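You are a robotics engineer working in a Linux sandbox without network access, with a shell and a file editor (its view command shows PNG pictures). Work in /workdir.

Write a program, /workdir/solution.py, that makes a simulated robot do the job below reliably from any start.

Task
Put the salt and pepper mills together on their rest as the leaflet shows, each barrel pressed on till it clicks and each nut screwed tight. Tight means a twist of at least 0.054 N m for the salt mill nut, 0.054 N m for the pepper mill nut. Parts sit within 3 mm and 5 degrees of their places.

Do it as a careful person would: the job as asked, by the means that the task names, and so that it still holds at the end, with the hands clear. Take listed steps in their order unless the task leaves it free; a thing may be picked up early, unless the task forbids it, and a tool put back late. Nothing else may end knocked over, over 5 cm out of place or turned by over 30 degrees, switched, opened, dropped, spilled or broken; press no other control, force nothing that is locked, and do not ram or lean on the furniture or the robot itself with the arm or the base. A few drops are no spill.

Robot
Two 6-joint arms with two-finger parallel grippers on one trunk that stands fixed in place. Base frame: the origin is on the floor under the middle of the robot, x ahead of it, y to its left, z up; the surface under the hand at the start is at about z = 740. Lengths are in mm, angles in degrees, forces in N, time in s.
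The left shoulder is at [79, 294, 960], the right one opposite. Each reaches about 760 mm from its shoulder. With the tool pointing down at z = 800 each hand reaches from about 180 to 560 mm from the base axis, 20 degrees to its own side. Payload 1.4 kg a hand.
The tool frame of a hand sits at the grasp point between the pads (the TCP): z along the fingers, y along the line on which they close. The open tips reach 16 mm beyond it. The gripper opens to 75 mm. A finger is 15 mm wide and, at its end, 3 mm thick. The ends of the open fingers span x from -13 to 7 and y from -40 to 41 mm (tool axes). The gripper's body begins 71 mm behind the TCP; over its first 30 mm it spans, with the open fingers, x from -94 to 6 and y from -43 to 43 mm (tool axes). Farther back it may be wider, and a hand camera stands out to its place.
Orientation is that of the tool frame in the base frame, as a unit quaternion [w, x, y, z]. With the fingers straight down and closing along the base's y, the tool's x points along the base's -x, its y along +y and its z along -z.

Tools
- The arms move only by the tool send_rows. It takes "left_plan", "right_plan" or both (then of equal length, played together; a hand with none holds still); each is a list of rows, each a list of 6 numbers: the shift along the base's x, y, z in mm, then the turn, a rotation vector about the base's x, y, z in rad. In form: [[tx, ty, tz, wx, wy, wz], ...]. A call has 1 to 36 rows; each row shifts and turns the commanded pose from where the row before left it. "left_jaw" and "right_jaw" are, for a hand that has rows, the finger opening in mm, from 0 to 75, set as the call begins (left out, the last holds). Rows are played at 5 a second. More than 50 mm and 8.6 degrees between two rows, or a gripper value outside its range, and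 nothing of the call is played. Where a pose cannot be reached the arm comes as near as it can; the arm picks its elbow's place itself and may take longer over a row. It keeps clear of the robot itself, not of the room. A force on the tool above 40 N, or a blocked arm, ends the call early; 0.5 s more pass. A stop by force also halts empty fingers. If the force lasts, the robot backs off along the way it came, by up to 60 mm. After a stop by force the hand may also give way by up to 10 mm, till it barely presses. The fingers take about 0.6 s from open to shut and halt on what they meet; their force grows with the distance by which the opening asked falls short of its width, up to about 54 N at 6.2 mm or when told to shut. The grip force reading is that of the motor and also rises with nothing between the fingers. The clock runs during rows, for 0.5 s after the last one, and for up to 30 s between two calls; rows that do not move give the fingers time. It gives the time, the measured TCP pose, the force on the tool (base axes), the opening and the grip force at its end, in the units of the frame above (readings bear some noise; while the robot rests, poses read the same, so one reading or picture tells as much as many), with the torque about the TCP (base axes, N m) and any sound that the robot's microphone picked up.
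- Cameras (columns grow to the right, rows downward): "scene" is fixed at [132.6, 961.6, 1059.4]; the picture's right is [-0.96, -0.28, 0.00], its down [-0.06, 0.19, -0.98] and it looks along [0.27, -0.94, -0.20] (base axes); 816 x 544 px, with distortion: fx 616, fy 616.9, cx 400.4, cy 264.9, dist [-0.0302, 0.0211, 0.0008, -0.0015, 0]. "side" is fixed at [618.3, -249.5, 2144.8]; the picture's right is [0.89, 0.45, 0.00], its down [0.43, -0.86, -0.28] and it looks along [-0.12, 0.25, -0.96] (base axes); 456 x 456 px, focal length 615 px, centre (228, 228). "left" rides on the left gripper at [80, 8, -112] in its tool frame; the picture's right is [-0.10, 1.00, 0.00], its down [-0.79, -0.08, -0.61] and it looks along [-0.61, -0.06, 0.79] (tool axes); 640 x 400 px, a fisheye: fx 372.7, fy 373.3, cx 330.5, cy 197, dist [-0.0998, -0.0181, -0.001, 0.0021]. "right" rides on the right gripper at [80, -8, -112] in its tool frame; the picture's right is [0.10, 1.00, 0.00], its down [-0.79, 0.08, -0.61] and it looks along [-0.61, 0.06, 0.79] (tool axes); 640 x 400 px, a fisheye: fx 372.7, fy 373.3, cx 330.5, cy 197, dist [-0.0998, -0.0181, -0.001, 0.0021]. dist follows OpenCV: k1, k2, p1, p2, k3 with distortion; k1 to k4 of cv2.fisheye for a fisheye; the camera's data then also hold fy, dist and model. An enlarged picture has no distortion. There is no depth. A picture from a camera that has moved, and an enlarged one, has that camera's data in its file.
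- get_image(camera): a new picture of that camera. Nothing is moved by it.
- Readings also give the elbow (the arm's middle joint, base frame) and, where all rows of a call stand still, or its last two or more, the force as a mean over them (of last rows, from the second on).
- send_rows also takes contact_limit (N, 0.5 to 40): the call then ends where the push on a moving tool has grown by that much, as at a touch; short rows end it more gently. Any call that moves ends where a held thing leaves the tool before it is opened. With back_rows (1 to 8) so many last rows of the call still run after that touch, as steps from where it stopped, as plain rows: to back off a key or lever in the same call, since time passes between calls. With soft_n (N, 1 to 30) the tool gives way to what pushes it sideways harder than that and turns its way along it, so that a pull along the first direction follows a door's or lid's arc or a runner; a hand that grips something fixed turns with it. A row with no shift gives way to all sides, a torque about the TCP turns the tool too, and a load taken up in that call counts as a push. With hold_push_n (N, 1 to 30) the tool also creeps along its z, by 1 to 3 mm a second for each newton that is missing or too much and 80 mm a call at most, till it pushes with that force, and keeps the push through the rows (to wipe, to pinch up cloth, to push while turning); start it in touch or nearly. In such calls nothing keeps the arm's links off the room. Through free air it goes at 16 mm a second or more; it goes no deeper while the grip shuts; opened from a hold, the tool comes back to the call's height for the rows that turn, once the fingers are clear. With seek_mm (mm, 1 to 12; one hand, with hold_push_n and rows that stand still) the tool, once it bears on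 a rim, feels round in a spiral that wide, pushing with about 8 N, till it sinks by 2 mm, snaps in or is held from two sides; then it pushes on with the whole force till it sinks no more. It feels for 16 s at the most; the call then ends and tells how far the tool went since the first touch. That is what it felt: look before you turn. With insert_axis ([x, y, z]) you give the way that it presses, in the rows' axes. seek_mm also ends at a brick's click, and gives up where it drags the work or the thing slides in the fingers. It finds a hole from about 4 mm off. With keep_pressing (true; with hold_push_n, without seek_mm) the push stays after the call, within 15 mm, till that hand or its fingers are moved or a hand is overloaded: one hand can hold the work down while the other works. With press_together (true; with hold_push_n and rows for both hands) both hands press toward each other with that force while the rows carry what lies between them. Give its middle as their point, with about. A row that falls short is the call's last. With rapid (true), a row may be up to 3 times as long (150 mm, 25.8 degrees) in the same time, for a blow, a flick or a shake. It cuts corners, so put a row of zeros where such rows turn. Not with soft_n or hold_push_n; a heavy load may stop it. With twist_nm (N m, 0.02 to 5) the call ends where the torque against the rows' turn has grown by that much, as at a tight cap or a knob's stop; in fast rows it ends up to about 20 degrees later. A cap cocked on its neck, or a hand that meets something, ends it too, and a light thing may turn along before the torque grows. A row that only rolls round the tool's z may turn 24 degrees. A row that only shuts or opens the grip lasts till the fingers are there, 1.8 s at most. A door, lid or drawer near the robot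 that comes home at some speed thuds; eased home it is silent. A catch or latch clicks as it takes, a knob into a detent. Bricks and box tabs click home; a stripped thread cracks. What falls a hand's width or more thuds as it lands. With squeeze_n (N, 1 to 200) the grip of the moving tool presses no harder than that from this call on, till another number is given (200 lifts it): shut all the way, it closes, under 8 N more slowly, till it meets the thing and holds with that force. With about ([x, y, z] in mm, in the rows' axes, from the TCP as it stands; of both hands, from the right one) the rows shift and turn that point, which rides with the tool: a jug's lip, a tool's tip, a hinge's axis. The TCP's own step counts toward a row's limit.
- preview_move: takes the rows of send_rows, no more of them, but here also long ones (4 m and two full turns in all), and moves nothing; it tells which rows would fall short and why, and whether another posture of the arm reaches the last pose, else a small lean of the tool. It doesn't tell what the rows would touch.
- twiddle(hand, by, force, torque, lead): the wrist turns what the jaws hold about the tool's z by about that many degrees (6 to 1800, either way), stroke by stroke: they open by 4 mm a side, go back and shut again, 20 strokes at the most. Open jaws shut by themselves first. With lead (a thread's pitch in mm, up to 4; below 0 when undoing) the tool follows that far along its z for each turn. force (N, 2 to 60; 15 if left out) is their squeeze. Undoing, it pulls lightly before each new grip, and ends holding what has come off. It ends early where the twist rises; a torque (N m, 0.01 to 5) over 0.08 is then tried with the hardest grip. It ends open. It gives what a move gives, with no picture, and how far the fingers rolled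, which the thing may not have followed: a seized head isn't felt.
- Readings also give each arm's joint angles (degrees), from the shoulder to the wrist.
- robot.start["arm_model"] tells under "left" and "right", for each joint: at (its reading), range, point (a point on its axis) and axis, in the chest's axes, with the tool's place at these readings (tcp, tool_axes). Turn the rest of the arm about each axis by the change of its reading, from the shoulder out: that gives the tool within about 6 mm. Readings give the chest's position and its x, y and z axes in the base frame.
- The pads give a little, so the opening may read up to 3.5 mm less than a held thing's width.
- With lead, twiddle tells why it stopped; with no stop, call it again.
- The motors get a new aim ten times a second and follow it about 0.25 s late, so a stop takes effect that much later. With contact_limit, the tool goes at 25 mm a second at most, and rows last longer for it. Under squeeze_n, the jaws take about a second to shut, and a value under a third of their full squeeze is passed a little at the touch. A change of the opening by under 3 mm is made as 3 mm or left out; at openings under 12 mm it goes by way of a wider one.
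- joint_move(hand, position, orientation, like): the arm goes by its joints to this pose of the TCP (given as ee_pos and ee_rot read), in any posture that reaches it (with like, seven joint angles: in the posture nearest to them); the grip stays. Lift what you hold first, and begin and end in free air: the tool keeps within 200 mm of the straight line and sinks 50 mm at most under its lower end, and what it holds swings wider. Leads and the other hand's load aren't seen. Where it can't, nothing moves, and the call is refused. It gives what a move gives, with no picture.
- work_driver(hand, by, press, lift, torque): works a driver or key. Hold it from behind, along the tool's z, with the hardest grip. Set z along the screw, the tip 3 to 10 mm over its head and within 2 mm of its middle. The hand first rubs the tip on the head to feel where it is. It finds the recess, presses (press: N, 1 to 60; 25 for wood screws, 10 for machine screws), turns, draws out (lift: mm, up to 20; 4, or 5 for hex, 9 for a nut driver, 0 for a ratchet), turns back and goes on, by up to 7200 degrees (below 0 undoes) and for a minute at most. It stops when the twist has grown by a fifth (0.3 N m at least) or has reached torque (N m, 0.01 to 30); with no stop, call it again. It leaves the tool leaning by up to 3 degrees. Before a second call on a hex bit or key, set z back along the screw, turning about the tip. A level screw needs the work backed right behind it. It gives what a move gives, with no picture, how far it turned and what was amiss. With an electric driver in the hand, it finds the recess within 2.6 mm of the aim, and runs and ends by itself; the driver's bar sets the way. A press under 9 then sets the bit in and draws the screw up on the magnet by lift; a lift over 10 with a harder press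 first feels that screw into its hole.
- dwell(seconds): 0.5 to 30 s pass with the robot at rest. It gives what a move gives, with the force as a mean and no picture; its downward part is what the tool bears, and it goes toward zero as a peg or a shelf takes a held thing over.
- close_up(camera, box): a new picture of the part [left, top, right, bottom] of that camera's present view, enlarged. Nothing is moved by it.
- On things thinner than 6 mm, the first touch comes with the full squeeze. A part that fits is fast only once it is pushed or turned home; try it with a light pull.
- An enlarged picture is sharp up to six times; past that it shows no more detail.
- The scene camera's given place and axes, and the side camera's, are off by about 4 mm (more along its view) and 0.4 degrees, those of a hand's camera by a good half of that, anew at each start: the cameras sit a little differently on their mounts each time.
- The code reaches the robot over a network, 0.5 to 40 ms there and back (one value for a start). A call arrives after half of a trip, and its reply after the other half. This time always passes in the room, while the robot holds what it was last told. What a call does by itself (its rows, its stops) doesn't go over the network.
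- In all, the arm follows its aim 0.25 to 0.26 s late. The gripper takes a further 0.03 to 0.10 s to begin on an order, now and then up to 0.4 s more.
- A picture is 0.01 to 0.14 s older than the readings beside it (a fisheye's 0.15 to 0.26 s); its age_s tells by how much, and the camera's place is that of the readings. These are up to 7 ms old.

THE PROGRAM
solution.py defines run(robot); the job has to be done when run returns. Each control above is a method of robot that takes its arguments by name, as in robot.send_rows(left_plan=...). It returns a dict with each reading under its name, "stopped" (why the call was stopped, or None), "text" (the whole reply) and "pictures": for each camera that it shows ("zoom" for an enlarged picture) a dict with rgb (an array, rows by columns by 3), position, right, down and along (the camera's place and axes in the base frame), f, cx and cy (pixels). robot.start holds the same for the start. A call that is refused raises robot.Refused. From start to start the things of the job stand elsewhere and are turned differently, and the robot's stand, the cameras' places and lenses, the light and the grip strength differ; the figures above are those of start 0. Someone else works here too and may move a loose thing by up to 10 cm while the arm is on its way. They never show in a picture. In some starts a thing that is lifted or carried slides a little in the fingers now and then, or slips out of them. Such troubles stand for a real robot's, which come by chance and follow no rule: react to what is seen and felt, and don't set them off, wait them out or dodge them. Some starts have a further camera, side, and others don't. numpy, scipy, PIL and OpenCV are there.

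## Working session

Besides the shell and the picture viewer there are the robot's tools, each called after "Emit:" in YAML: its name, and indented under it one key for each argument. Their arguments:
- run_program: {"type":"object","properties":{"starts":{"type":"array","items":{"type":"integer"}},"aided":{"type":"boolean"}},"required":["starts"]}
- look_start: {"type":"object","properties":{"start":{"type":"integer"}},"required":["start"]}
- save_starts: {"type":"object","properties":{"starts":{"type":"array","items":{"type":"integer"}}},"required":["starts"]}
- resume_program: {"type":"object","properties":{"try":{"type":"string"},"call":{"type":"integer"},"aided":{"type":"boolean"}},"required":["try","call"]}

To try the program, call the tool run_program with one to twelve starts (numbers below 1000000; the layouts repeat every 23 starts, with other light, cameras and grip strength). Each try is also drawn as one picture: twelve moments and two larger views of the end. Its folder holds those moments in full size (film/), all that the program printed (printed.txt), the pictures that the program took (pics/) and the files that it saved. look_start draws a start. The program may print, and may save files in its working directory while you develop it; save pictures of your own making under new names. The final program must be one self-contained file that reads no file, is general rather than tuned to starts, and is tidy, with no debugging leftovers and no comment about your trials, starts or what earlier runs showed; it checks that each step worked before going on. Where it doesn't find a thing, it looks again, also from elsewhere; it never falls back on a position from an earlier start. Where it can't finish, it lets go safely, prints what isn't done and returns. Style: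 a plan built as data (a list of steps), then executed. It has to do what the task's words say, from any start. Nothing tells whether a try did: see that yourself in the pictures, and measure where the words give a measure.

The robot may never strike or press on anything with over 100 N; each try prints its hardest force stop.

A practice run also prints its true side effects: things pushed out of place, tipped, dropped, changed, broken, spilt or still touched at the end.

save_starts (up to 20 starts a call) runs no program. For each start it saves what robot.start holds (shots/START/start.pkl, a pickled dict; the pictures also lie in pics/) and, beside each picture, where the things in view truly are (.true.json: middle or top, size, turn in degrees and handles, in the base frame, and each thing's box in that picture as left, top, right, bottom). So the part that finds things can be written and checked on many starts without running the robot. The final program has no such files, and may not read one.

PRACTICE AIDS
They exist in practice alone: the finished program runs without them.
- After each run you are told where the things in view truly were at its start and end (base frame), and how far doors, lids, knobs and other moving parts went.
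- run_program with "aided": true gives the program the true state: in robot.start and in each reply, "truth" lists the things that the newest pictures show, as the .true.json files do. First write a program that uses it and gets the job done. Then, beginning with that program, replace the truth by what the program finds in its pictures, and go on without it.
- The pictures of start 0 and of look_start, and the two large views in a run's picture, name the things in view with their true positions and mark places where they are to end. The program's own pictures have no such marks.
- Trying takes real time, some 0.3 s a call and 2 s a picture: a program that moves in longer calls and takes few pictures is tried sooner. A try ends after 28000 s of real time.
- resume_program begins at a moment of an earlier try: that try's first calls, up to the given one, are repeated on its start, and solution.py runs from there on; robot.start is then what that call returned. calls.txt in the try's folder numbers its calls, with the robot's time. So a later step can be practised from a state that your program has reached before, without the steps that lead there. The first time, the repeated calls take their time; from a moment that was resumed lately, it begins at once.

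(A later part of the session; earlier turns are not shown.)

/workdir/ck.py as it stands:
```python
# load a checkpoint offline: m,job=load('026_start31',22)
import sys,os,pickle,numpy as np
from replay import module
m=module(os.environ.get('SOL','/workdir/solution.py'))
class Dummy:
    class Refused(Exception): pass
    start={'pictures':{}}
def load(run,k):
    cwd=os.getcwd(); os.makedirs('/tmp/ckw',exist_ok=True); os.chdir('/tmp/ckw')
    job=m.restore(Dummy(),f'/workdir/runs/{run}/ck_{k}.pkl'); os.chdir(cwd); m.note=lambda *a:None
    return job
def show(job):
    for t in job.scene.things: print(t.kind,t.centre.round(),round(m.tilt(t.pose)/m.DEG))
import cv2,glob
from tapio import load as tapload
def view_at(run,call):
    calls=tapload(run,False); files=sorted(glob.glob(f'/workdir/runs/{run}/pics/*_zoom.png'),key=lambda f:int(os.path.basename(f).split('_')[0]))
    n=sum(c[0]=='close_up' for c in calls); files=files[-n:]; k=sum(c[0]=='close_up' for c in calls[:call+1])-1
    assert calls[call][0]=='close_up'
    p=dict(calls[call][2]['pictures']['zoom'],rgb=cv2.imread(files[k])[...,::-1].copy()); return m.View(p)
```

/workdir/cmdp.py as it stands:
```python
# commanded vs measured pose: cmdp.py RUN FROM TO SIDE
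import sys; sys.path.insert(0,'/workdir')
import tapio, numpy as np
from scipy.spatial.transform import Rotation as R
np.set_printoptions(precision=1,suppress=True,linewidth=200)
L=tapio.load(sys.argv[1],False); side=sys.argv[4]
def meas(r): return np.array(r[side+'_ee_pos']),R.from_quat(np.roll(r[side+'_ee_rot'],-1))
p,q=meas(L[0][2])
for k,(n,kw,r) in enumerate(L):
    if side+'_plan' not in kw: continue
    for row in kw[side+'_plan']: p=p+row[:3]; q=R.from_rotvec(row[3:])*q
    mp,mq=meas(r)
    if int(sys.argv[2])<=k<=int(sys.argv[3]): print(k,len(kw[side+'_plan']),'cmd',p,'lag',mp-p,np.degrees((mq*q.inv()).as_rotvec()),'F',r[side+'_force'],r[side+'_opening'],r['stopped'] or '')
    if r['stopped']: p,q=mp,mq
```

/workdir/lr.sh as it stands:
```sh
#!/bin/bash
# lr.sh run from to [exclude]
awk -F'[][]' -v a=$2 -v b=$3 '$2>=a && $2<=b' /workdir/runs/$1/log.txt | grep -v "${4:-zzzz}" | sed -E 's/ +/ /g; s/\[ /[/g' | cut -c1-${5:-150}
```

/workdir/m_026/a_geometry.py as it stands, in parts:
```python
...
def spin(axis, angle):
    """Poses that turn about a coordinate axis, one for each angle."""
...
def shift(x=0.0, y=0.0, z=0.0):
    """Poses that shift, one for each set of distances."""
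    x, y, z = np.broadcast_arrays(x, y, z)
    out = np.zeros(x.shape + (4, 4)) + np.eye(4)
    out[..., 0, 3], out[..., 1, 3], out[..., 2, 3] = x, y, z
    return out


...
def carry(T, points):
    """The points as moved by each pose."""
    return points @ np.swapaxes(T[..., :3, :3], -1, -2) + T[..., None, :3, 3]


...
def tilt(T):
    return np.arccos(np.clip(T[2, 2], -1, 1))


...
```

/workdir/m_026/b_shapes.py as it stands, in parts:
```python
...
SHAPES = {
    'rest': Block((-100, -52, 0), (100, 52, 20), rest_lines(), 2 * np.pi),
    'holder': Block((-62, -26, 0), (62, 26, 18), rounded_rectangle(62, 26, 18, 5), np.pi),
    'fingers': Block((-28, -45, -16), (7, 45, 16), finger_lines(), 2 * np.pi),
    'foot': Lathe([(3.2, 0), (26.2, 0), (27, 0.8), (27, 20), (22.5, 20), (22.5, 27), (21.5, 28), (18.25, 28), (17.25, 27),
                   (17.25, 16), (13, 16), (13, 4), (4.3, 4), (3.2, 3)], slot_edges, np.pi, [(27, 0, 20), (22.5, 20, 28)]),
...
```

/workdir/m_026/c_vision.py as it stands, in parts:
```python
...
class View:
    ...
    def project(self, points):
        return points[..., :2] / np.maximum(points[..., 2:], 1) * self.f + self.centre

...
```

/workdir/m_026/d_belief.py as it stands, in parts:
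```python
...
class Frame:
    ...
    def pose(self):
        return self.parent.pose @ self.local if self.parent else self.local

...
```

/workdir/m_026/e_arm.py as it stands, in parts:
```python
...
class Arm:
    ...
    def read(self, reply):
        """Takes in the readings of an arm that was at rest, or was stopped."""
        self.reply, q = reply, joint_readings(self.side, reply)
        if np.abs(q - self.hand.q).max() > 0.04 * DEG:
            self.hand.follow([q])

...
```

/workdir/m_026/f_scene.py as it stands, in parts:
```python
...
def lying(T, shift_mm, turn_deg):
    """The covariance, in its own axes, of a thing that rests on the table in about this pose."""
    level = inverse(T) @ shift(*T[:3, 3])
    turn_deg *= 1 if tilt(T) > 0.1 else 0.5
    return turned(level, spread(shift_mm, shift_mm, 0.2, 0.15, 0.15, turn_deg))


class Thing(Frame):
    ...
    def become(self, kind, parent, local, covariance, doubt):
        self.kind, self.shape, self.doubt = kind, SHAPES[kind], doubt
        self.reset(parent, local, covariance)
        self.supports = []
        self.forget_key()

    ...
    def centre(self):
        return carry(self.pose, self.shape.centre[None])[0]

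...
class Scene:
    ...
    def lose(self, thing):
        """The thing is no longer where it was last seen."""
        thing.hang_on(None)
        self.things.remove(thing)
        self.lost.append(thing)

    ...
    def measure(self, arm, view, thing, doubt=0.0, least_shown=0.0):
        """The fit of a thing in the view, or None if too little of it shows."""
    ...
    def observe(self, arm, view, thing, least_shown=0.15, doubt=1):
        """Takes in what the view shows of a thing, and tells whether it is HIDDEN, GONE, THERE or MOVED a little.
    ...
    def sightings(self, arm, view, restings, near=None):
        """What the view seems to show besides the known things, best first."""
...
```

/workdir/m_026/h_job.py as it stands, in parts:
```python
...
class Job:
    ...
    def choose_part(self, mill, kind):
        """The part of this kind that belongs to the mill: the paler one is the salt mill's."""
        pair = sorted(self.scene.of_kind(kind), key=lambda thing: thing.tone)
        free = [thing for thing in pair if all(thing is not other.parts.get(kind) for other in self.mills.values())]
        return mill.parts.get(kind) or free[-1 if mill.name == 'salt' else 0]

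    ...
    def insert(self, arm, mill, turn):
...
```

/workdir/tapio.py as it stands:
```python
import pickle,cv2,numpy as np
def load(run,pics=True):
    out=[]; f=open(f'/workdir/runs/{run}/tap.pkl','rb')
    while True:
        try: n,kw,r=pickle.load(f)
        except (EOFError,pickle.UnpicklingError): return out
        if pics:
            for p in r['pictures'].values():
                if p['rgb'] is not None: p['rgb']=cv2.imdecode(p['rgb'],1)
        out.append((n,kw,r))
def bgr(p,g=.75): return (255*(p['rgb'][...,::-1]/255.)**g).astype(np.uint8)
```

View /workdir/pics/m.png

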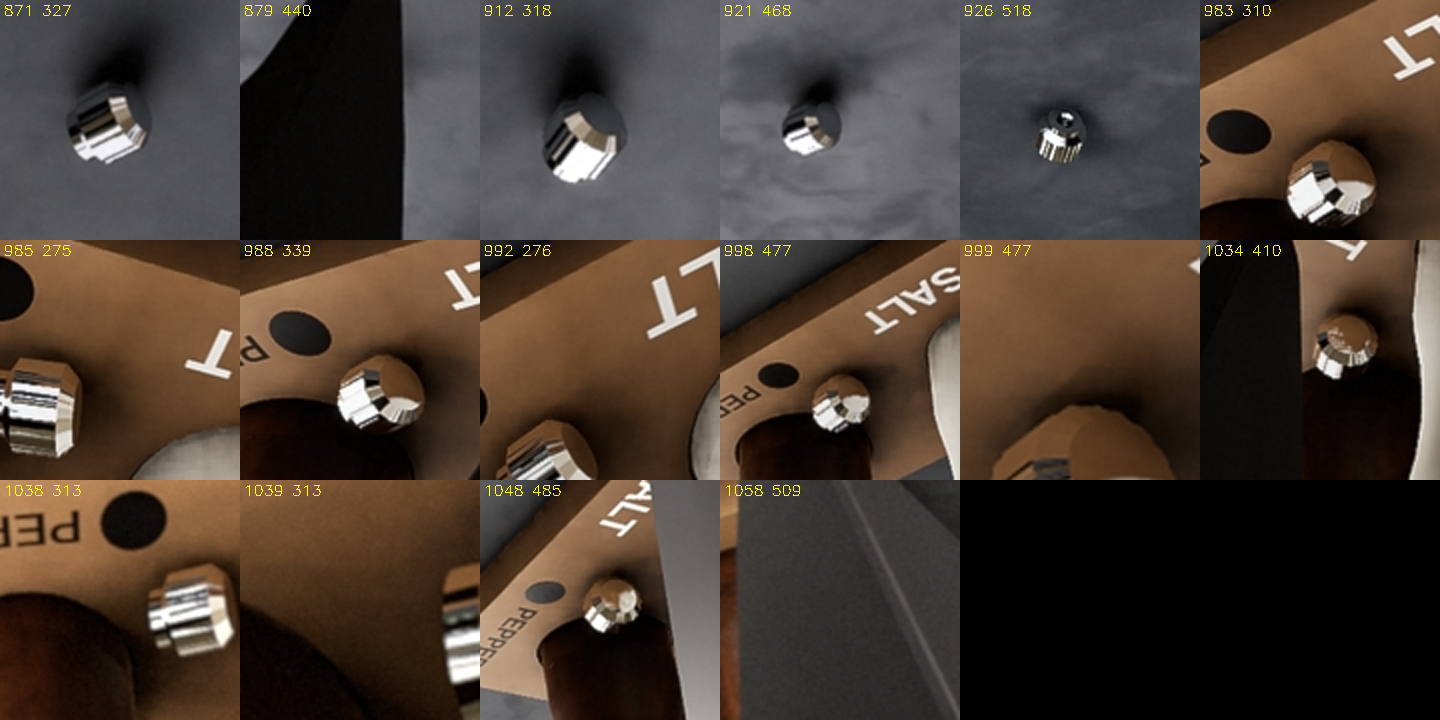

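```bash
cd /workdir; cat > /tmp/t2.py <<'E'
from ck import *
import cv2,time
def stage(job,run,call):
    calls=tapload(run,False)
    for k in range(call,0,-1):
        if calls[k][0]!='close_up':
            for a in job.arms: a.read(calls[k][2])
            break
    return job.arms[calls[call][1]['camera']=='left'],view_at(run,call)
if __name__=='__main__':
  for run,ks,P in (('026_start30',(871,912,921,926),(316,23,750)),('026_start28',(983,985,988,998,1038,1048),(461,80,770))):
    job=load(run,19); sc=job.scene; nut=job.choose_part(job.mills['salt'],'nut'); sc.lose(nut)
    for k in ks:
        arm,v=stage(job,run,k)
        for t in sc.things:
            if t.kind in('rest','holder'): sc.observe(arm,v,t,0.6)
        p=tapload(run,False)[k][2]['pictures']['zoom']; 
        d=m.detect; res=[]
        def det(*a):
            r=d(*a); res.append((round(m.tilt(a[4])/m.DEG),[(i,round(float(s),2)) for i,(s,T) in enumerate(r) if np.hypot(*(T[:2,3]-P[:2]))<22])); return r
        m.detect=det
        rest=[('nut',R) for R in m.SHAPES['nut'].restings]
        for near in (None,np.array(P,float)):
            res.clear(); S=sc.sightings(arm,v,rest,near)
            print(run[-2:],k,'near' if near is not None else 'wide',[r for r in res if r[1]],[(round(m.tilt(s.pose)/m.DEG),round(float(s.support),2)) for s in S if np.hypot(*(s.pose[:2,3]-P[:2]))<22])
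        m.detect=d
E
cp /tmp/t2.py t_lost.py; OMP_NUM_THREADS=1 python3 t_lost.py; cat m/d_belief.py | sed -n 1,182p | grep -v '^$' | head -170
```

```text
30 871 wide [(0, [(0, 0.38), (1, 0.37)]), (90, [(0, 0.38)]), (133, [(0, 0.38), (2, 0.35)]), (180, [(0, 0.39), (1, 0.34)])] [(134, 0.38)]
30 871 near [(0, [(0, 0.38), (1, 0.37)]), (63, [(0, 0.42), (1, 0.41)]), (90, [(0, 0.38)]), (133, [(0, 0.38), (1, 0.35)]), (180, [(0, 0.39), (1, 0.34)])] [(134, 0.36)]
30 912 wide [(0, [(0, 0.41), (2, 0.39)]), (63, [(4, 0.4)]), (90, [(0, 0.42), (2, 0.39)]), (133, [(0, 0.37), (1, 0.35), (3, 0.26)]), (180, [(0, 0.46)])] []
30 912 near [(0, [(0, 0.42), (1, 0.39)]), (63, [(0, 0.4), (1, 0.38)]), (90, [(0, 0.41), (1, 0.39)]), (133, [(0, 0.37), (1, 0.35)]), (180, [(0, 0.46), (1, 0.35)])] []
30 921 wide [] []
30 921 near [(0, [(0, 0.36)]), (63, [(0, 0.37), (1, 0.37)]), (90, [(0, 0.34)]), (133, [(1, 0.28)]), (180, [(0, 0.33)])] [(90, 0.37)]
30 926 wide [(0, [(0, 0.35)]), (180, [(0, 0.34)])] []
30 926 near [(0, [(0, 0.34)]), (63, [(0, 0.39)]), (90, [(0, 0.41), (1, 0.28)]), (133, [(0, 0.25), (1, 0.22)]), (180, [(0, 0.34), (1, 0.29)])] [(91, 0.44)]
28 983 wide [(0, [(1, 0.45)]), (133, [(0, 0.47)]), (180, [(2, 0.38)])] [(0, 0.38)]
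28 983 near [(0, [(0, 0.45)]), (63, [(0, 0.51)]), (90, [(1, 0.47)]), (133, [(0, 0.47), (1, 0.34)]), (180, [(0, 0.38)])] [(0, 0.4), (91, 0.39), (64, 0.38)]
28 985 wide [(0, [(0, 0.42)]), (133, [(2, 0.43)]), (180, [(0, 0.42)])] [(1, 0.36)]
28 985 near [(0, [(0, 0.43), (1, 0.32)]), (63, [(0, 0.46)]), (90, [(0, 0.43)]), (133, [(0, 0.43)]), (180, [(0, 0.41)])] [(90, 0.38)]
28 988 wide [(0, [(1, 0.46)]), (133, [(2, 0.47)])] [(0, 0.41)]
28 988 near [(0, [(0, 0.46)]), (63, [(0, 0.49)]), (90, [(0, 0.47)]), (133, [(0, 0.47), (1, 0.37)]), (180, [(1, 0.35)])] [(90, 0.44), (64, 0.44), (1, 0.42)]
28 998 wide [(0, [(0, 0.47)]), (133, [(0, 0.47), (3, 0.39)]), (180, [(0, 0.45)])] [(1, 0.46), (133, 0.43)]
28 998 near [(0, [(0, 0.47), (1, 0.3)]), (63, [(0, 0.49)]), (90, [(0, 0.44)]), (133, [(0, 0.47), (1, 0.32)]), (180, [(0, 0.45), (1, 0.31)])] [(133, 0.44), (1, 0.43), (63, 0.42), (90, 0.41)]
28 1038 wide [(0, [(0, 0.48)]), (63, [(0, 0.5)]), (133, [(0, 0.4)]), (180, [(0, 0.42), (2, 0.33)])] [(63, 0.43)]
28 1038 near [(0, [(0, 0.48)]), (63, [(0, 0.5)]), (90, [(0, 0.45)]), (133, [(0, 0.41)]), (180, [(0, 0.42)])] [(64, 0.42), (90, 0.41)]
28 1048 wide [(0, [(0, 0.41), (3, 0.32)]), (133, [(0, 0.39)]), (180, [(0, 0.39), (1, 0.37)])] [(0, 0.41), (179, 0.37)]
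28 1048 near [(0, [(0, 0.41), (1, 0.32)]), (63, [(0, 0.45)]), (90, [(0, 0.41)]), (133, [(0, 0.39)]), (180, [(0, 0.38), (1, 0.37)])] [(89, 0.48), (0, 0.4)]
from c_vision import *
# ---------------------------------------------------------------- what is believed about arms and things
def spread(x, y, z, roll_deg, pitch_deg, yaw_deg):
    """The covariance of a twist with these standard deviations."""
    return np.diag(np.square([x, y, z, roll_deg * DEG, pitch_deg * DEG, yaw_deg * DEG]))
def turned(T, covariance):
    """A twist's covariance, taken from the frame T to the frame that T is given in."""
    return adjoint(T) @ covariance @ adjoint(T).T
class Belief:
    """A Kalman filter over the errors of the arms, the cameras and the things' poses."""
    def __init__(self):
        self.covariance = np.zeros((0, 0))
        self.members = []
    def enrol(self, member, covariance):
        first = len(self.covariance)
        self.covariance = block_diag(self.covariance, covariance)
        self.members.append(member)
        return slice(first, len(self.covariance))
    def rows(self, columns):
        return np.eye(len(self.covariance))[columns]
    def replace(self, columns, rows, noise=0.0):
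        """The errors in these columns become rows @ (all errors), plus noise."""
        self.covariance[columns] = rows @ self.covariance
        self.covariance[:, columns] = self.covariance @ rows.T
        self.covariance[columns, columns] += noise
    def update(self, H, information, pull):
        """Takes in a measurement of H @ (all errors), given in information form."""
        PH = self.covariance @ H.T
        gain = PH @ np.linalg.inv(np.eye(len(H)) + information @ H @ PH)
        P = self.covariance - gain @ information @ PH.T
        self.covariance = (P + P.T) / 2
        change = gain @ pull
        for member in self.members:
            member.correct(change[member.columns])
class Frame:
    """A pose on a parent frame (None is the room), known up to a small twist in its own axes."""
    def __init__(self, belief, parent, local, covariance):
        self.belief, self.parent, self.local = belief, parent, local
        self.columns = belief.enrol(self, covariance)
    @property
    def pose(self):
        return self.parent.pose @ self.local if self.parent else self.local
    def sensitivity(self):
        """The twist of this frame that each of the filter's errors causes."""
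        own = self.belief.rows(self.columns)
        return own + adjoint(inverse(self.local)) @ self.parent.sensitivity() if self.parent else own
    def seen_from(self, other):
        """The pose in the other frame, and its sensitivity."""
        if other is None:
            return self.pose, self.sensitivity()
        T = inverse(other.pose) @ self.pose
        return T, self.sensitivity() - adjoint(inverse(T)) @ other.sensitivity()
    def correct(self, twist):
        self.local = self.local @ from_twist(twist)
    def reset(self, parent, local, covariance):
        self.parent, self.local = parent, local
        self.belief.replace(self.columns, 0 * self.belief.rows(self.columns), covariance)
    def hang_on(self, parent):
        self.local, rows = self.seen_from(parent)
        self.parent = parent
        self.belief.replace(self.columns, rows)
    def loosen(self, covariance):
        self.belief.covariance[self.columns, self.columns] += covariance
    def confine(self, other, point, axis, value, deviation):
        """Takes in that a point of this frame has the given coordinate in the other frame."""
        T, rows = self.seen_from(other)
        along = T[axis, :3]
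        miss = value - along @ point - T[axis, 3]
        self.belief.update(np.r_[along, np.cross(point, along)][None] @ rows, np.eye(1) / deviation ** 2, [miss / deviation ** 2])
class Hand:
    """Where a hand truly is, given its joint readings.
    The errors are a twist of the arm's stand and, for each joint, an offset, a flex for each N m of load,
    a play, and a drift that takes up the remainder and changes as the arm moves.
    """
    parent = None
    USUAL = np.array([[0, 0, -3, 0, -0.4, 0], [0] * 6, [0, 0.03, 0.05, 0.45, 1, 0.5], [0.13, 0, 0, 0, 0, 0], [0] * 6])
    UNSURE = np.array([[9, 6, 4, 0.5, 0.5, 0.6], [0.3, 0.5, 0.5, 1.7, 1.7, 2.5], [0.01, 0.04, 0.05, 0.3, 0.4, 0.5],
                       [0.05, 0.02, 0.02, 0.03, 0.05, 0.05], [0.07, 0.04, 0.05, 0.12, 0.12, 0.15]])
    UNITS = np.where(np.arange(30).reshape(5, 6) < 3, 1, DEG)
    def __init__(self, belief, side, q):
        self.belief, self.side, self.q = belief, side, q
        self.errors, self.slack = self.USUAL * self.UNITS, np.zeros(6)
        self.columns = belief.enrol(self, np.diag((self.UNSURE * self.UNITS).ravel() ** 2))
        self.pose = self.at(q)
    def correct(self, change):
        self.errors = self.errors + change.reshape(5, 6)
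        self.pose = self.at(self.q)
    def stand(self):
        pivot = shift(*shoulder(self.side))
        return pivot @ from_twist(self.errors[0]) @ inverse(pivot)
    def causes(self, q):
        return np.array([np.ones(6), gravity_torques(self.side, q), -self.slack, np.ones(6)])
    def bend(self, q):
        return (self.errors[1:] * self.causes(q)).sum(0)
    def at(self, q):
        return self.stand() @ forward(self.side, q + self.bend(q))
    def readings_for(self, T):
        """The joint readings at which the hand truly has each pose, and the room that they leave."""
        true, room = joints_for(self.side, inverse(self.stand()) @ T)
        q = true - self.bend(true if true.ndim == 1 else self.q)
        return q, np.minimum(room, np.minimum(q - JOINT_LOW, JOINT_HIGH - q).min(-1))
    def sensitivity(self):
        twists = joint_twists(self.side, self.q + self.bend(self.q))
        blocks = [adjoint(shift(*shoulder(self.side)))] + [twists * cause for cause in self.causes(self.q)]
        return adjoint(inverse(self.pose) @ self.stand()) @ np.hstack(blocks) @ self.belief.rows(self.columns)
    def follow(self, path):
        """Takes in that the joints went along this path."""
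        start = self.q
        for q in path:
            self.slack, self.q = np.clip(self.slack + (q - self.q) / (0.13 * DEG), -1, 1), q
        kept = np.exp(-0.01 - np.linalg.norm(self.q - start) / (25 * DEG))
        self.errors[4] *= kept
        self.drift(kept, 1 - kept ** 2)
        self.pose = self.at(self.q)
    def drift(self, kept, added):
        """Keeps a part of the drift's error, and adds so many times its usual variance."""
        columns = slice(self.columns.stop - 6, self.columns.stop)
        self.belief.replace(columns, kept * self.belief.rows(columns), added * np.diag((self.UNSURE[4] * DEG) ** 2))
def camera_mount(side):
    m = SIDES[side]
    return shift(79.5, -7.9 * m, -112.5) @ spin(2, -0.1 * m) @ spin(1, -37.7 * DEG) @ spin(2, np.pi / 2)
def joint_readings(side, reply):
    """The joint angles, sharpened by the pose that is read beside them."""
    q = np.delete(reply[f'{side}_joint angles'], 2) * DEG
    rotation = Rotation.from_quat(np.roll(reply[f'{side}_ee_rot'], -1)).as_matrix()
    miss = step_between(forward(side, q), pose(reply[f'{side}_ee_pos'], rotation))
    weights = np.repeat([1 / 0.12, 1 / 0.0008], 3)
    system = np.r_[jacobian(side, q) * weights[:, None], np.eye(6) / 0.0006]
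    return q + np.linalg.lstsq(system, np.r_[miss * weights, np.zeros(6)], rcond=None)[0]
def step_between(A, B):
    """The shift and the turn from A to B, in base axes."""
    return np.r_[B[:3, 3] - A[:3, 3], Rotation.from_matrix(B[:3, :3] @ A[:3, :3].T).as_rotvec()]
def model_error(T, points):
    """How far a fit to these edge samples can be off because the shape is not exact."""
    centre = points.mean(0)
    size = max(4.0, np.sqrt(((points - centre) ** 2).sum(1).mean()))
    depth = (inverse(T)[:3, 3] - centre) * 0.08 / size
    return turned(shift(*centre), block_diag(0.1 ** 2 * np.eye(3) + np.outer(depth, depth), (0.15 / size) ** 2 * np.eye(3)))
```

```bash
cd /workdir; cat > /tmp/t3.py <<'E'
from t_lost import *
for run,ks,P in (('026_start30',(871,912,926),(316,23,750)),('026_start28',(983,985,988,999,1038,1039),(461,80,770))):
    job=load(run,19); sc=job.scene; nut=job.choose_part(job.mills['salt'],'nut'); sc.lose(nut); tot=0
    for k in ks:
        arm,v=stage(job,run,k)
        for t in sc.things:
            if t.kind in('rest','holder'): sc.observe(arm,v,t,0.6)
        rest=[('nut',R) for R in m.SHAPES['nut'].restings]
        d=m.detect; res=[]
        def det(*a):
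            r=d(*a); res.extend(r); return r
        m.detect=det; sc.sightings(arm,v,rest,np.array(P,float)); m.detect=d
        c=m.carry(max(res,key=lambda r:r[0])[1],m.SHAPES['nut'].centre[None])[0]; out=[]; t0=time.time()
        for R in m.SHAPES['nut'].restings:
            for b in range(0,360,20) if abs(R[2,2])<.99 else [0]:
                T=m.shift(c[0],c[1],P[2]-10)@m.spin(2,b*m.DEG)@R; sc.spare.become('nut',None,T,m.lying(T,1.5,8),0.)
                F=sc.measure(arm,v,sc.spare,0.,.5); out.append((round(float(F.support),2) if F else 0,round(m.tilt(R)/m.DEG),b))
        tot=tot+np.array([o[0] for o in out])
        print(run[-2:],k,f'{v.f/np.linalg.norm(arm.camera.pose[:3,3]-c):.1f}px/mm {time.time()-t0:.1f}s',c.round(),sorted(out)[::-1][:6])
    print('SUM',sorted([(round(float(t/len(ks)),2),)+o[1:] for t,o in zip(tot,out)])[::-1][:6])
E
OMP_NUM_THREADS=1 python3 - < /tmp/t3.py
```

```text
30 871 1.8px/mm 1.3s [318.  20. 751.] [(0.4, 133, 160), (0.38, 90, 60), (0.38, 63, 80), (0.38, 63, 60), (0.37, 133, 140), (0.37, 133, 0)]
30 912 1.9px/mm 1.3s [313.  42. 749.] [(0.31, 133, 280), (0.29, 90, 160), (0.28, 90, 180), (0.27, 133, 340), (0.27, 133, 260), (0.27, 90, 40)]
30 926 1.2px/mm 1.2s [318.  22. 750.] [(0.46, 90, 240), (0.42, 133, 120), (0.42, 90, 220), (0.41, 133, 100), (0.39, 133, 80), (0.39, 90, 40)]
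SUM [(0.34, 90, 40), (0.33, 90, 160), (0.33, 63, 160), (0.32, 90, 140), (0.32, 90, 60), (0.32, 63, 320)]
28 983 1.9px/mm 1.8s [461.  75. 771.] [(0.46, 90, 120), (0.43, 63, 140), (0.43, 63, 120), (0.42, 90, 280), (0.41, 90, 260), (0.4, 0, 0)]
28 985 2.2px/mm 1.8s [458.  71. 771.] [(0.46, 133, 180), (0.44, 90, 120), (0.41, 90, 20), (0.4, 63, 0), (0.39, 133, 200), (0.39, 90, 0)]
28 988 1.7px/mm 1.7s [461.  74. 771.] [(0.48, 90, 260), (0.47, 90, 280), (0.47, 90, 80), (0.44, 90, 100), (0.44, 63, 120), (0.42, 90, 140)]
28 999 4.3px/mm 2.6s [461.  75. 771.] [(0.38, 133, 0), (0.35, 133, 20), (0.35, 90, 100), (0.32, 133, 40), (0.32, 63, 120), (0.3, 133, 340)]
28 1038 1.9px/mm 1.6s [462.  72. 771.] [(0.46, 133, 200), (0.46, 90, 120), (0.45, 90, 100), (0.45, 63, 0), (0.43, 63, 20), (0.41, 90, 200)]
28 1039 5.8px/mm 1.9s [461.  73. 771.] [(0.45, 133, 180), (0.44, 133, 200), (0.36, 133, 220), (0.35, 63, 0), (0.33, 63, 340), (0.33, 63, 20)]
SUM [(0.38, 90, 120), (0.37, 133, 200), (0.37, 90, 280), (0.36, 133, 180), (0.36, 90, 100), (0.35, 63, 120)]
```

```bash
cd /workdir; cat > /tmp/t3.py <<'E'
from t_lost import *
ims=[view_at('026_start28',k).rgb[...,::-1] for k in (999,1039)]
cv2.imwrite('pics/m.png',np.concatenate(ims,1))
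import glob
for d in sorted(glob.glob('runs/02[1236]_start*')):
    run=d.split('/')[1]; seen={}
    try: calls=tapload(run,False)
    except Exception: continue
    for k,(n,kw,r) in enumerate(calls):
        t=r.get('truth') or []
        if isinstance(t,dict): t=t.get('things',[])
        for x in t:
            if 'centre' in x and x['centre'][2]<790 and 12<x['tilt'] and not (('barrel' in x['name']) and 88<x['tilt']<93):
                key=(x['name'],x['tilt'],x['centre'][2]); seen[key]=seen.get(key,0)+1
    s=[k for k,v in seen.items() if v>6]
    if s: print(run,s)
E
OMP_NUM_THREADS=1 python3 - < /tmp/t3.py
```

```text
021_start13 [('spacer sleeve', 90, 747.0), ('pepper mill shaft', 102, 757.0), ('pepper burr ring', 96, 758.0)]
021_start18 [('spacer sleeve', 90, 747.0)]
021_start19 [('salt mill shaft', 108, 765.0), ('salt mill shaft', 91, 775.0), ('salt mill shaft', 90, 776.0), ('salt mill shaft', 91, 776.0), ('salt burr ring', 180, 751.0)]
022_start2 [('spacer sleeve', 90, 747.0)]
022_start4 [('salt burr ring', 90, 757.0)]
022_start5 [('salt mill foot', 13, 772.0), ('salt burr ring', 13, 785.0), ('salt mill foot', 91, 767.0), ('salt mill shaft', 90, 766.0), ('salt burr ring', 91, 766.0), ('spacer sleeve', 90, 765.0), ('guide collar', 91, 765.0), ('salt mill head', 91, 766.0), ('salt mill nut', 90, 765.0)]
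023_start1 [('salt mill foot', 91, 767.0), ('salt mill shaft', 91, 766.0), ('salt burr ring', 91, 766.0), ('spacer sleeve', 91, 766.0), ('guide collar', 102, 768.0), ('salt mill head', 91, 766.0), ('pepper mill shaft', 102, 775.0), ('pepper burr ring', 104, 786.0), ('spacer sleeve', 102, 776.0), ('guide collar', 91, 766.0), ('pepper mill head', 102, 765.0), ('salt mill nut', 91, 765.0), ('pepper mill barrel', 104, 778.0)]
023_start20 [('spacer sleeve', 90, 747.0)]
023_start21 [('spacer sleeve', 90, 747.0), ('pepper mill foot', 117, 779.0), ('pepper mill shaft', 103, 763.0), ('pepper burr ring', 113, 773.0), ('spacer sleeve', 180, 751.0)]
023_start22 [('salt mill foot', 91, 767.0), ('salt mill shaft', 90, 766.0), ('salt burr ring', 91, 766.0), ('spacer sleeve', 90, 765.0), ('salt mill head', 90, 766.0), ('guide collar', 90, 765.0)]
023_start6 [('pepper mill shaft', 111, 768.0)]
026_start27 [('salt mill barrel', 180, 782.0)]
026_start28 [('salt mill nut', 82, 770.0)]
026_start30 [('salt mill nut', 82, 750.0)]
```

View /workdir/pics/m.png

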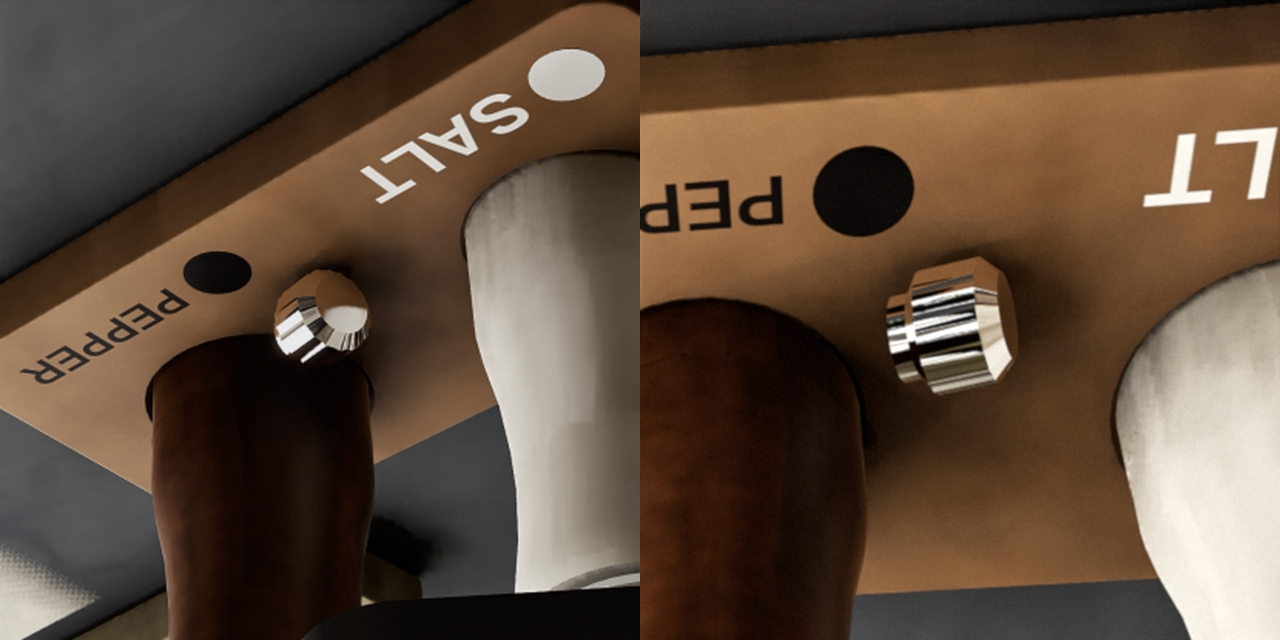

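```bash
cd /workdir; cat > /tmp/t3.py <<'E'
from t_lost import *
run='026_start28'; P=(461,80,770); ims=[]
for k in (999,1039):
    job=load(run,19); sc=job.scene; nut=job.choose_part(job.mills['salt'],'nut'); sc.lose(nut)
    arm,v=stage(job,run,k-1); 
    for t in sc.things:
        if t.kind in('rest','holder'): sc.observe(arm,v,t,0.3)
    arm,v=stage(job,run,k); out=[]
    for b in range(0,360,20):
        T=m.shift(461,74,760)@m.spin(2,b*m.DEG)@m.shift(z=9.8)@m.spin(1,82*m.DEG)@m.shift(z=-9); sc.spare.become('nut',None,T,m.lying(T,2.5,8),0.)
        F=sc.measure(arm,v,sc.spare,0.,.5); out.append((round(float(F.support),2),b,F))
    out.sort(key=lambda o:-o[0]); print([o[:2] for o in out[:6]])
    F=out[0][2]; s=4; c=v.project(m.carry(F.pose,np.array([[0,0,9.]])))[0].astype(int)-80
    im=cv2.resize(v.rgb[c[1]:c[1]+160,c[0]:c[0]+160,::-1],None,fx=s,fy=s,interpolation=cv2.INTER_CUBIC)
    for u in (v.project(m.carry(F.pose,F.points))-c+.5)*s: cv2.circle(im,tuple(u.astype(int)),2,(0,255,0),-1)
    ims.append(im)
cv2.imwrite('pics/m.png',np.concatenate(ims,1))
E
OMP_NUM_THREADS=1 python3 - < /tmp/t3.py
```

```text
[(0.57, 80), (0.57, 100), (0.53, 120), (0.28, 200), (0.27, 140), (0.26, 280)]
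[(0.6, 100), (0.55, 120), (0.46, 80), (0.3, 20), (0.3, 260), (0.3, 280)]
```

View /workdir/pics/m.png

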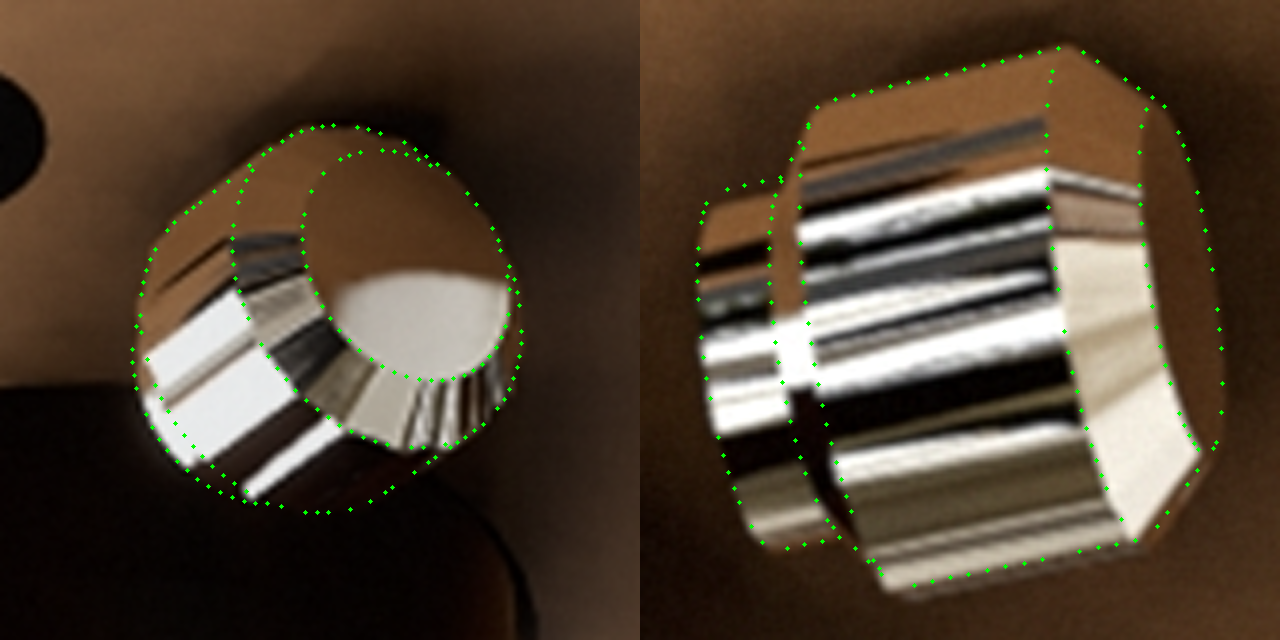

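```bash
cd /workdir; cat /tmp/q2.py; cat > /tmp/q3.py <<'E'
import sys; sys.path.insert(0,'/workdir')
from tapio import load
import numpy as np
for a in sys.argv[1:]:
    run,k=a.split(':'); k=int(k); c=load('026_start'+run if len(run)<4 else run,False)
    print('--',a)
    for i in range(k-2,k+3):
        n,kw,r=c[i]
        if n!='send_rows': print(i,n); continue
        s='left' if 'left_plan' in kw else 'right'
        print(i,s[0],len(kw[s+'_plan']),{k:v for k,v in kw.items() if 'plan' not in k},'clock',r['clock'],'open',r[s+'_opening'],'grip',r[s+'_grip_force'],r[s+'_force'])
E
python3 /tmp/q3.py 23:697 32:717 44:615 23:1003 27:1502 32:1576 36:996 42:1389
```

```text
import sys; sys.path.insert(0,'/workdir')
import tapio, numpy as np
np.set_printoptions(precision=1,suppress=True,linewidth=200)
L=tapio.load(sys.argv[1],False); side=sys.argv[4]
for k in range(int(sys.argv[2]),int(sys.argv[3])+1):
    n,kw,r=L[k]
    print(k,n[:5],{a:(b if 'plan' not in a else len(b)) for a,b in kw.items() if a!='box'},r.get('clock'),r.get(side+'_ee_pos'),r.get(side+'_joint angles'),r.get(side+'_opening'),r.get(side+'_force'))
-- 23:697
695 l 1 {} clock 959.0 open 57.6 grip 0.0 [3.4, -0.9, 0.4]
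696 l 1 {} clock 959.7 open 57.6 grip 0.0 [-2.6, 0.7, 0.5]
697 l 6 {'squeeze_n': 32, 'left_jaw': 0.0} clock 961.8 open 0.0 grip 34.5 [-4.5, 2.3, -0.8]
698 l 4 {} clock 963.1 open 0.0 grip 34.9 [0.2, -0.2, 0.1]
699 l 2 {} clock 964.0 open 0.0 grip 35.2 [-0.5, 0.7, -0.4]
-- 32:717
715 l 8 {} clock 1054.2 open 58.1 grip 0.0 [-0.5, -0.3, 1.2]
716 l 1 {} clock 1054.9 open 58.1 grip 0.0 [0.5, 1.0, 0.5]
717 l 6 {'squeeze_n': 32, 'left_jaw': 0.0} clock 1056.9 open 4.1 grip 0.0 [0.2, 0.9, 0.9]
718 l 4 {} clock 1058.2 open 0.0 grip 29.2 [0.0, 0.1, 0.5]
719 l 2 {} clock 1059.2 open 0.0 grip 29.6 [-1.2, 0.8, -0.3]
-- 44:615
613 l 7 {} clock 871.9 open 58.3 grip 0.0 [-1.0, 0.7, -0.2]
614 l 1 {} clock 872.6 open 58.3 grip 0.2 [-0.5, -0.8, 0.6]
615 l 6 {'squeeze_n': 32, 'left_jaw': 0.0} clock 874.8 open 0.0 grip 23.6 [-4.3, 2.2, 0.8]
616 l 4 {} clock 876.1 open 0.0 grip 24.0 [-1.1, 0.2, -0.4]
617 l 2 {} clock 877.0 open 0.0 grip 23.9 [-1.5, 0.8, 0.1]
-- 23:1003
1001 l 1 {} clock 1399.9 open 42.2 grip 0.0 [0.2, -0.4, 0.1]
1002 l 1 {} clock 1400.6 open 42.2 grip 0.1 [-0.1, -0.6, 0.5]
1003 l 6 {'squeeze_n': 10, 'left_jaw': 0.0} clock 1402.3 open 24.1 grip 0.0 [2.8, -2.6, 0.3]
1004 r 4 {} clock 1403.7 open 75.0 grip 0.0 [0.1, -0.1, -0.7]
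1005 l 4 {} clock 1405.0 open 19.4 grip 7.1 [-0.2, 1.7, -0.1]
-- 27:1502
1500 r 1 {} clock 2377.2 open 41.7 grip 0.0 [-0.6, 0.1, 0.0]
1501 r 1 {} clock 2377.9 open 41.7 grip 0.1 [1.2, 0.3, -0.5]
1502 r 8 {'squeeze_n': 10, 'right_jaw': 0.0} clock 2380.1 open 10.9 grip 0.4 [-3.8, -1.2, 0.3]
1503 r 6 {} clock 2381.8 open 0.0 grip 11.5 [-1.1, -0.6, -0.2]
1504 r 3 {} clock 2383.0 open 0.0 grip 11.6 [-4.2, -1.0, -0.4]
-- 32:1576
1574 l 1 {} clock 2461.6 open 42.5 grip 0.2 [-1.3, -0.7, -0.8]
1575 l 1 {} clock 2462.3 open 42.5 grip 0.3 [-3.7, -0.2, -0.5]
1576 l 9 {'squeeze_n': 10, 'left_jaw': 0.0} clock 2465.1 open 0.0 grip 13.2 [-3.6, 1.6, 1.6]
1577 r 4 {} clock 2466.4 open 74.5 grip 0.0 [-0.7, 0.0, -0.4]
1578 l 6 {} clock 2467.6 open 0.0 grip 12.5 [-1.8, -0.4, 1.3]
-- 36:996
994 r 1 {} clock 1372.3 open 41.6 grip 0.0 [4.3, 1.2, 1.6]
995 r 1 {} clock 1373.0 open 41.6 grip 0.0 [-0.3, -0.2, 0.0]
996 r 6 {'squeeze_n': 10, 'right_jaw': 0.0} clock 1374.7 open 22.4 grip 0.2 [-5.3, -2.0, -1.5]
997 r 4 {} clock 1376.0 open 19.1 grip 13.7 [-1.7, -0.1, 0.3]
998 r 3 {} clock 1377.4 open 19.1 grip 13.8 [3.1, 2.2, 0.0]
-- 42:1389
1387 l 1 {} clock 2047.7 open 41.9 grip 0.2 [0.8, -0.6, 0.0]
1388 l 1 {} clock 2048.4 open 41.9 grip 0.0 [3.8, -0.7, 0.9]
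1389 l 8 {'squeeze_n': 10, 'left_jaw': 0.0} clock 2050.8 open 1.2 grip 0.1 [-4.4, 1.1, -1.6]
1390 r 4 {} clock 2052.2 open 75.0 grip 0.1 [0.3, 0.0, 1.0]
1391 l 6 {} clock 2053.9 open 0.3 grip 0.0 [-1.7, 0.7, 0.0]
```

```bash
cd /workdir; for a in "23 688 699 left" "32 708 719 left" "44 606 617 left"; do set -- $a; echo == $a; python3 cmdp.py 026_start$1 $2 $3 $4; ./lr.sh 026_start$1 $(($2-3)) $3 'key \|see rest' 160; done
```

```text
== 23 688 699 left
688 7 cmd [594.1  76.  787.3] lag [ 0.  -2.3  2.5] [-0.2 -0.1 -0.2] F [2.4, -1.4, 0.2] 57.6 
690 6 cmd [594.9  77.1 775.3] lag [-1.  -1.8  3.7] [-0.  -0.2 -0.1] F [3.9, -2.0, -0.1] 57.6 
691 1 cmd [595.7  77.  771.2] lag [-2.3 -1.9  3.2] [0.1 0.  0. ] F [-1.8, 0.8, 0.3] 57.6 
692 1 cmd [596.8  76.7 771.4] lag [-3.2 -1.6  1.7] [0.3 0.3 0.2] F [-1.9, 1.1, -0.6] 57.6 
693 1 cmd [597.9  76.5 772.7] lag [-2.2 -2.4  2.5] [-0.1  0.   0.1] F [2.7, -1.4, -1.0] 57.6 
694 1 cmd [597.3  77.2 772.6] lag [-1.1 -1.3  1.9] [-0.  -0.   0.2] F [0.2, -0.1, 0.8] 57.6 
695 1 cmd [596.3  76.6 772.8] lag [-1.9 -0.4 -0.7] [0.1 0.  0.5] F [3.4, -0.9, 0.4] 57.6 
696 1 cmd [596.6  75.2 775.1] lag [-0.9  0.2  1.4] [-0.1  0.   0.3] F [-2.6, 0.7, 0.5] 57.6 
697 6 cmd [595.9  75.4 776.4] lag [-1.4 -0.2  1.7] [ 0.2 -0.2  0.1] F [-4.5, 2.3, -0.8] 0.0 
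698 4 cmd [594.8  75.2 778. ] lag [-0.1  0.5  0.6] [-0.1 -0.  -0. ] F [0.2, -0.2, 0.1] 0.0 
699 2 cmd [594.9  75.7 778.5] lag [-0.6 -0.2  0.7] [0.  0.2 0. ] F [-0.5, 0.7, -0.4] 0.0 
[687] v242 l see collar 0.75 s1 n251 d[0.8 -0.7 -0.4 0. -0. ] 
[689] v243 l see collar 0.74 s1 n234 d[0.5 -0.1 -0.5 0.1 -0.1] 
[697] grip collar 0.0 force [-0.9 0.3 0.4] pads on part [0.3 1.9 22.6]
[697] TROUBLE the collar is not between the fingers
== 32 708 719 left
711 17 cmd [438.5 355.9 634.2] lag [-15.2 -77.9 175.3] [  9.4  19.1 -16.3] F [0.0, -0.3, 0.6] 58.1 
713 8 cmd [438.9 355.4 607.6] lag [-14.7 -77.9 176.5] [  9.4  19.2 -16.5] F [-0.2, 0.9, 1.0] 58.1 
715 8 cmd [438.5 355.7 595.1] lag [-14.9 -77.9 175.1] [  9.   19.3 -16.3] F [-0.5, -0.3, 1.2] 58.1 
716 1 cmd [438.8 355.9 592.7] lag [-15.4 -77.9 175.4] [  9.4  19.2 -15.8] F [0.5, 1.0, 0.5] 58.1 
717 6 cmd [438.3 355.6 594.2] lag [-16.6 -77.2 172.8] [  9.5  19.5 -15.8] F [0.2, 0.9, 0.9] 4.1 
718 4 cmd [436.5 355.9 593.2] lag [-16.  -77.2 173.4] [  9.3  19.2 -16. ] F [0.0, 0.1, 0.5] 0.0 
719 2 cmd [435.4 356.2 592.9] lag [-16.7 -77.5 172.7] [  9.3  19.4 -16. ] F [-1.2, 0.8, -0.3] 0.0 
[709] v253 l see collar 0.79 s2 n125 d[0.7 0.2 0.4 -0.1 -0.3] 
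[709] v254 r see collar 0.71 s1 n188 d[-0.3 0.4 0.2 0.3 -0.3] 
[709] SEATED salt collar [0.4 0.7 0.4] tilt 0.1 TRUE foot(514.0,151.0,767.0 y-11.0 t0) shaft(514.0,151.0,829.0 y-42.0 t0) ring(515.0,151.0,780.0 y-11.0 t0) slee
[709] ===== 16 fit the pepper mill's collar clock 1038 real 1892 cpu 102
[709] PLAN collar at [427.5 278. 749.7] left pitch 36 bearing 0 pick 0.2 total 0.4
[712] v255 l see collar 0.79 s1 n233 d[-0.2 -0.5 -0. -0.1 0.1] 
[714] v256 l see collar 0.73 s0 n246 d[0.1 -0. 0.2 0. -0.1] 
[717] grip collar 4.1 force [0. 0.3 -0.2] pads on part [-2.4 0.5 18.7]
[717] TROUBLE the collar is not between the fingers
== 44 606 617 left
609 28 cmd [617.7  50.8 811. ] lag [ 0.4 -1.1  2.7] [-0.1 -0.2  0.2] F [-1.9, 0.0, -0.7] 58.3 
611 7 cmd [617.3  51.8 782.9] lag [ 1.8 -2.1  5.8] [-0.3 -0.4  0.2] F [0.6, -0.1, 0.2] 58.3 
613 7 cmd [616.2  53.6 768.2] lag [-0.6 -1.8  2. ] [-0.   0.2  0.2] F [-1.0, 0.7, -0.2] 58.3 
614 1 cmd [618.   53.8 767.5] lag [-0.1 -0.8  2.2] [-0.   0.3  0.1] F [-0.5, -0.8, 0.6] 58.3 
615 6 cmd [617.8  53.  769.7] lag [ 0.2 -0.2  1.2] [-0.1  0.   0.2] F [-4.3, 2.2, 0.8] 0.0 
616 4 cmd [618.   52.8 770.9] lag [-0.4 -0.4  1.3] [ 0.   0.  -0.1] F [-1.1, 0.2, -0.4] 0.0 
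617 2 cmd [617.6  52.3 772.3] lag [-0.  -0.3  0.8] [-0.1 -0.1  0.1] F [-1.5, 0.8, 0.1] 0.0 
[607] v218 r see collar 0.69 s3 n151 d[0.2 0.6 0.7 0.4 0.1] 
[607] v219 l see collar 0.69 s1 n224 d[0.4 0.3 0. -0.1 -0.2] 
[607] SEATED salt collar [0.5 -0.3 0.7] tilt 0.2 TRUE foot(490.0,60.0,767.0 y151.0 t0) shaft(490.0,60.0,829.0 y-48.0 t0) ring(490.0,60.0,780.0 y151.0 t0) sleeve
[607] ===== 16 fit the pepper mill's collar clock 855 real 1682 cpu 84
[607] PLAN collar at [619.3 47.5 749.6] left pitch 36 bearing 330 pick 0.2 total 0.4
[610] v220 l see collar 0.72 s6 n227 d[1.2 1.7 -0.3 -0.2 -0.1] 
[612] v221 l see collar 0.69 s2 n234 d[0.5 0.4 -0.4 -0.2 0. ] 
[615] grip collar 0.0 force [-0.3 0. 0.4] pads on part [-0.4 0. 20.5]
[615] TROUBLE the collar is not between the fingers
```

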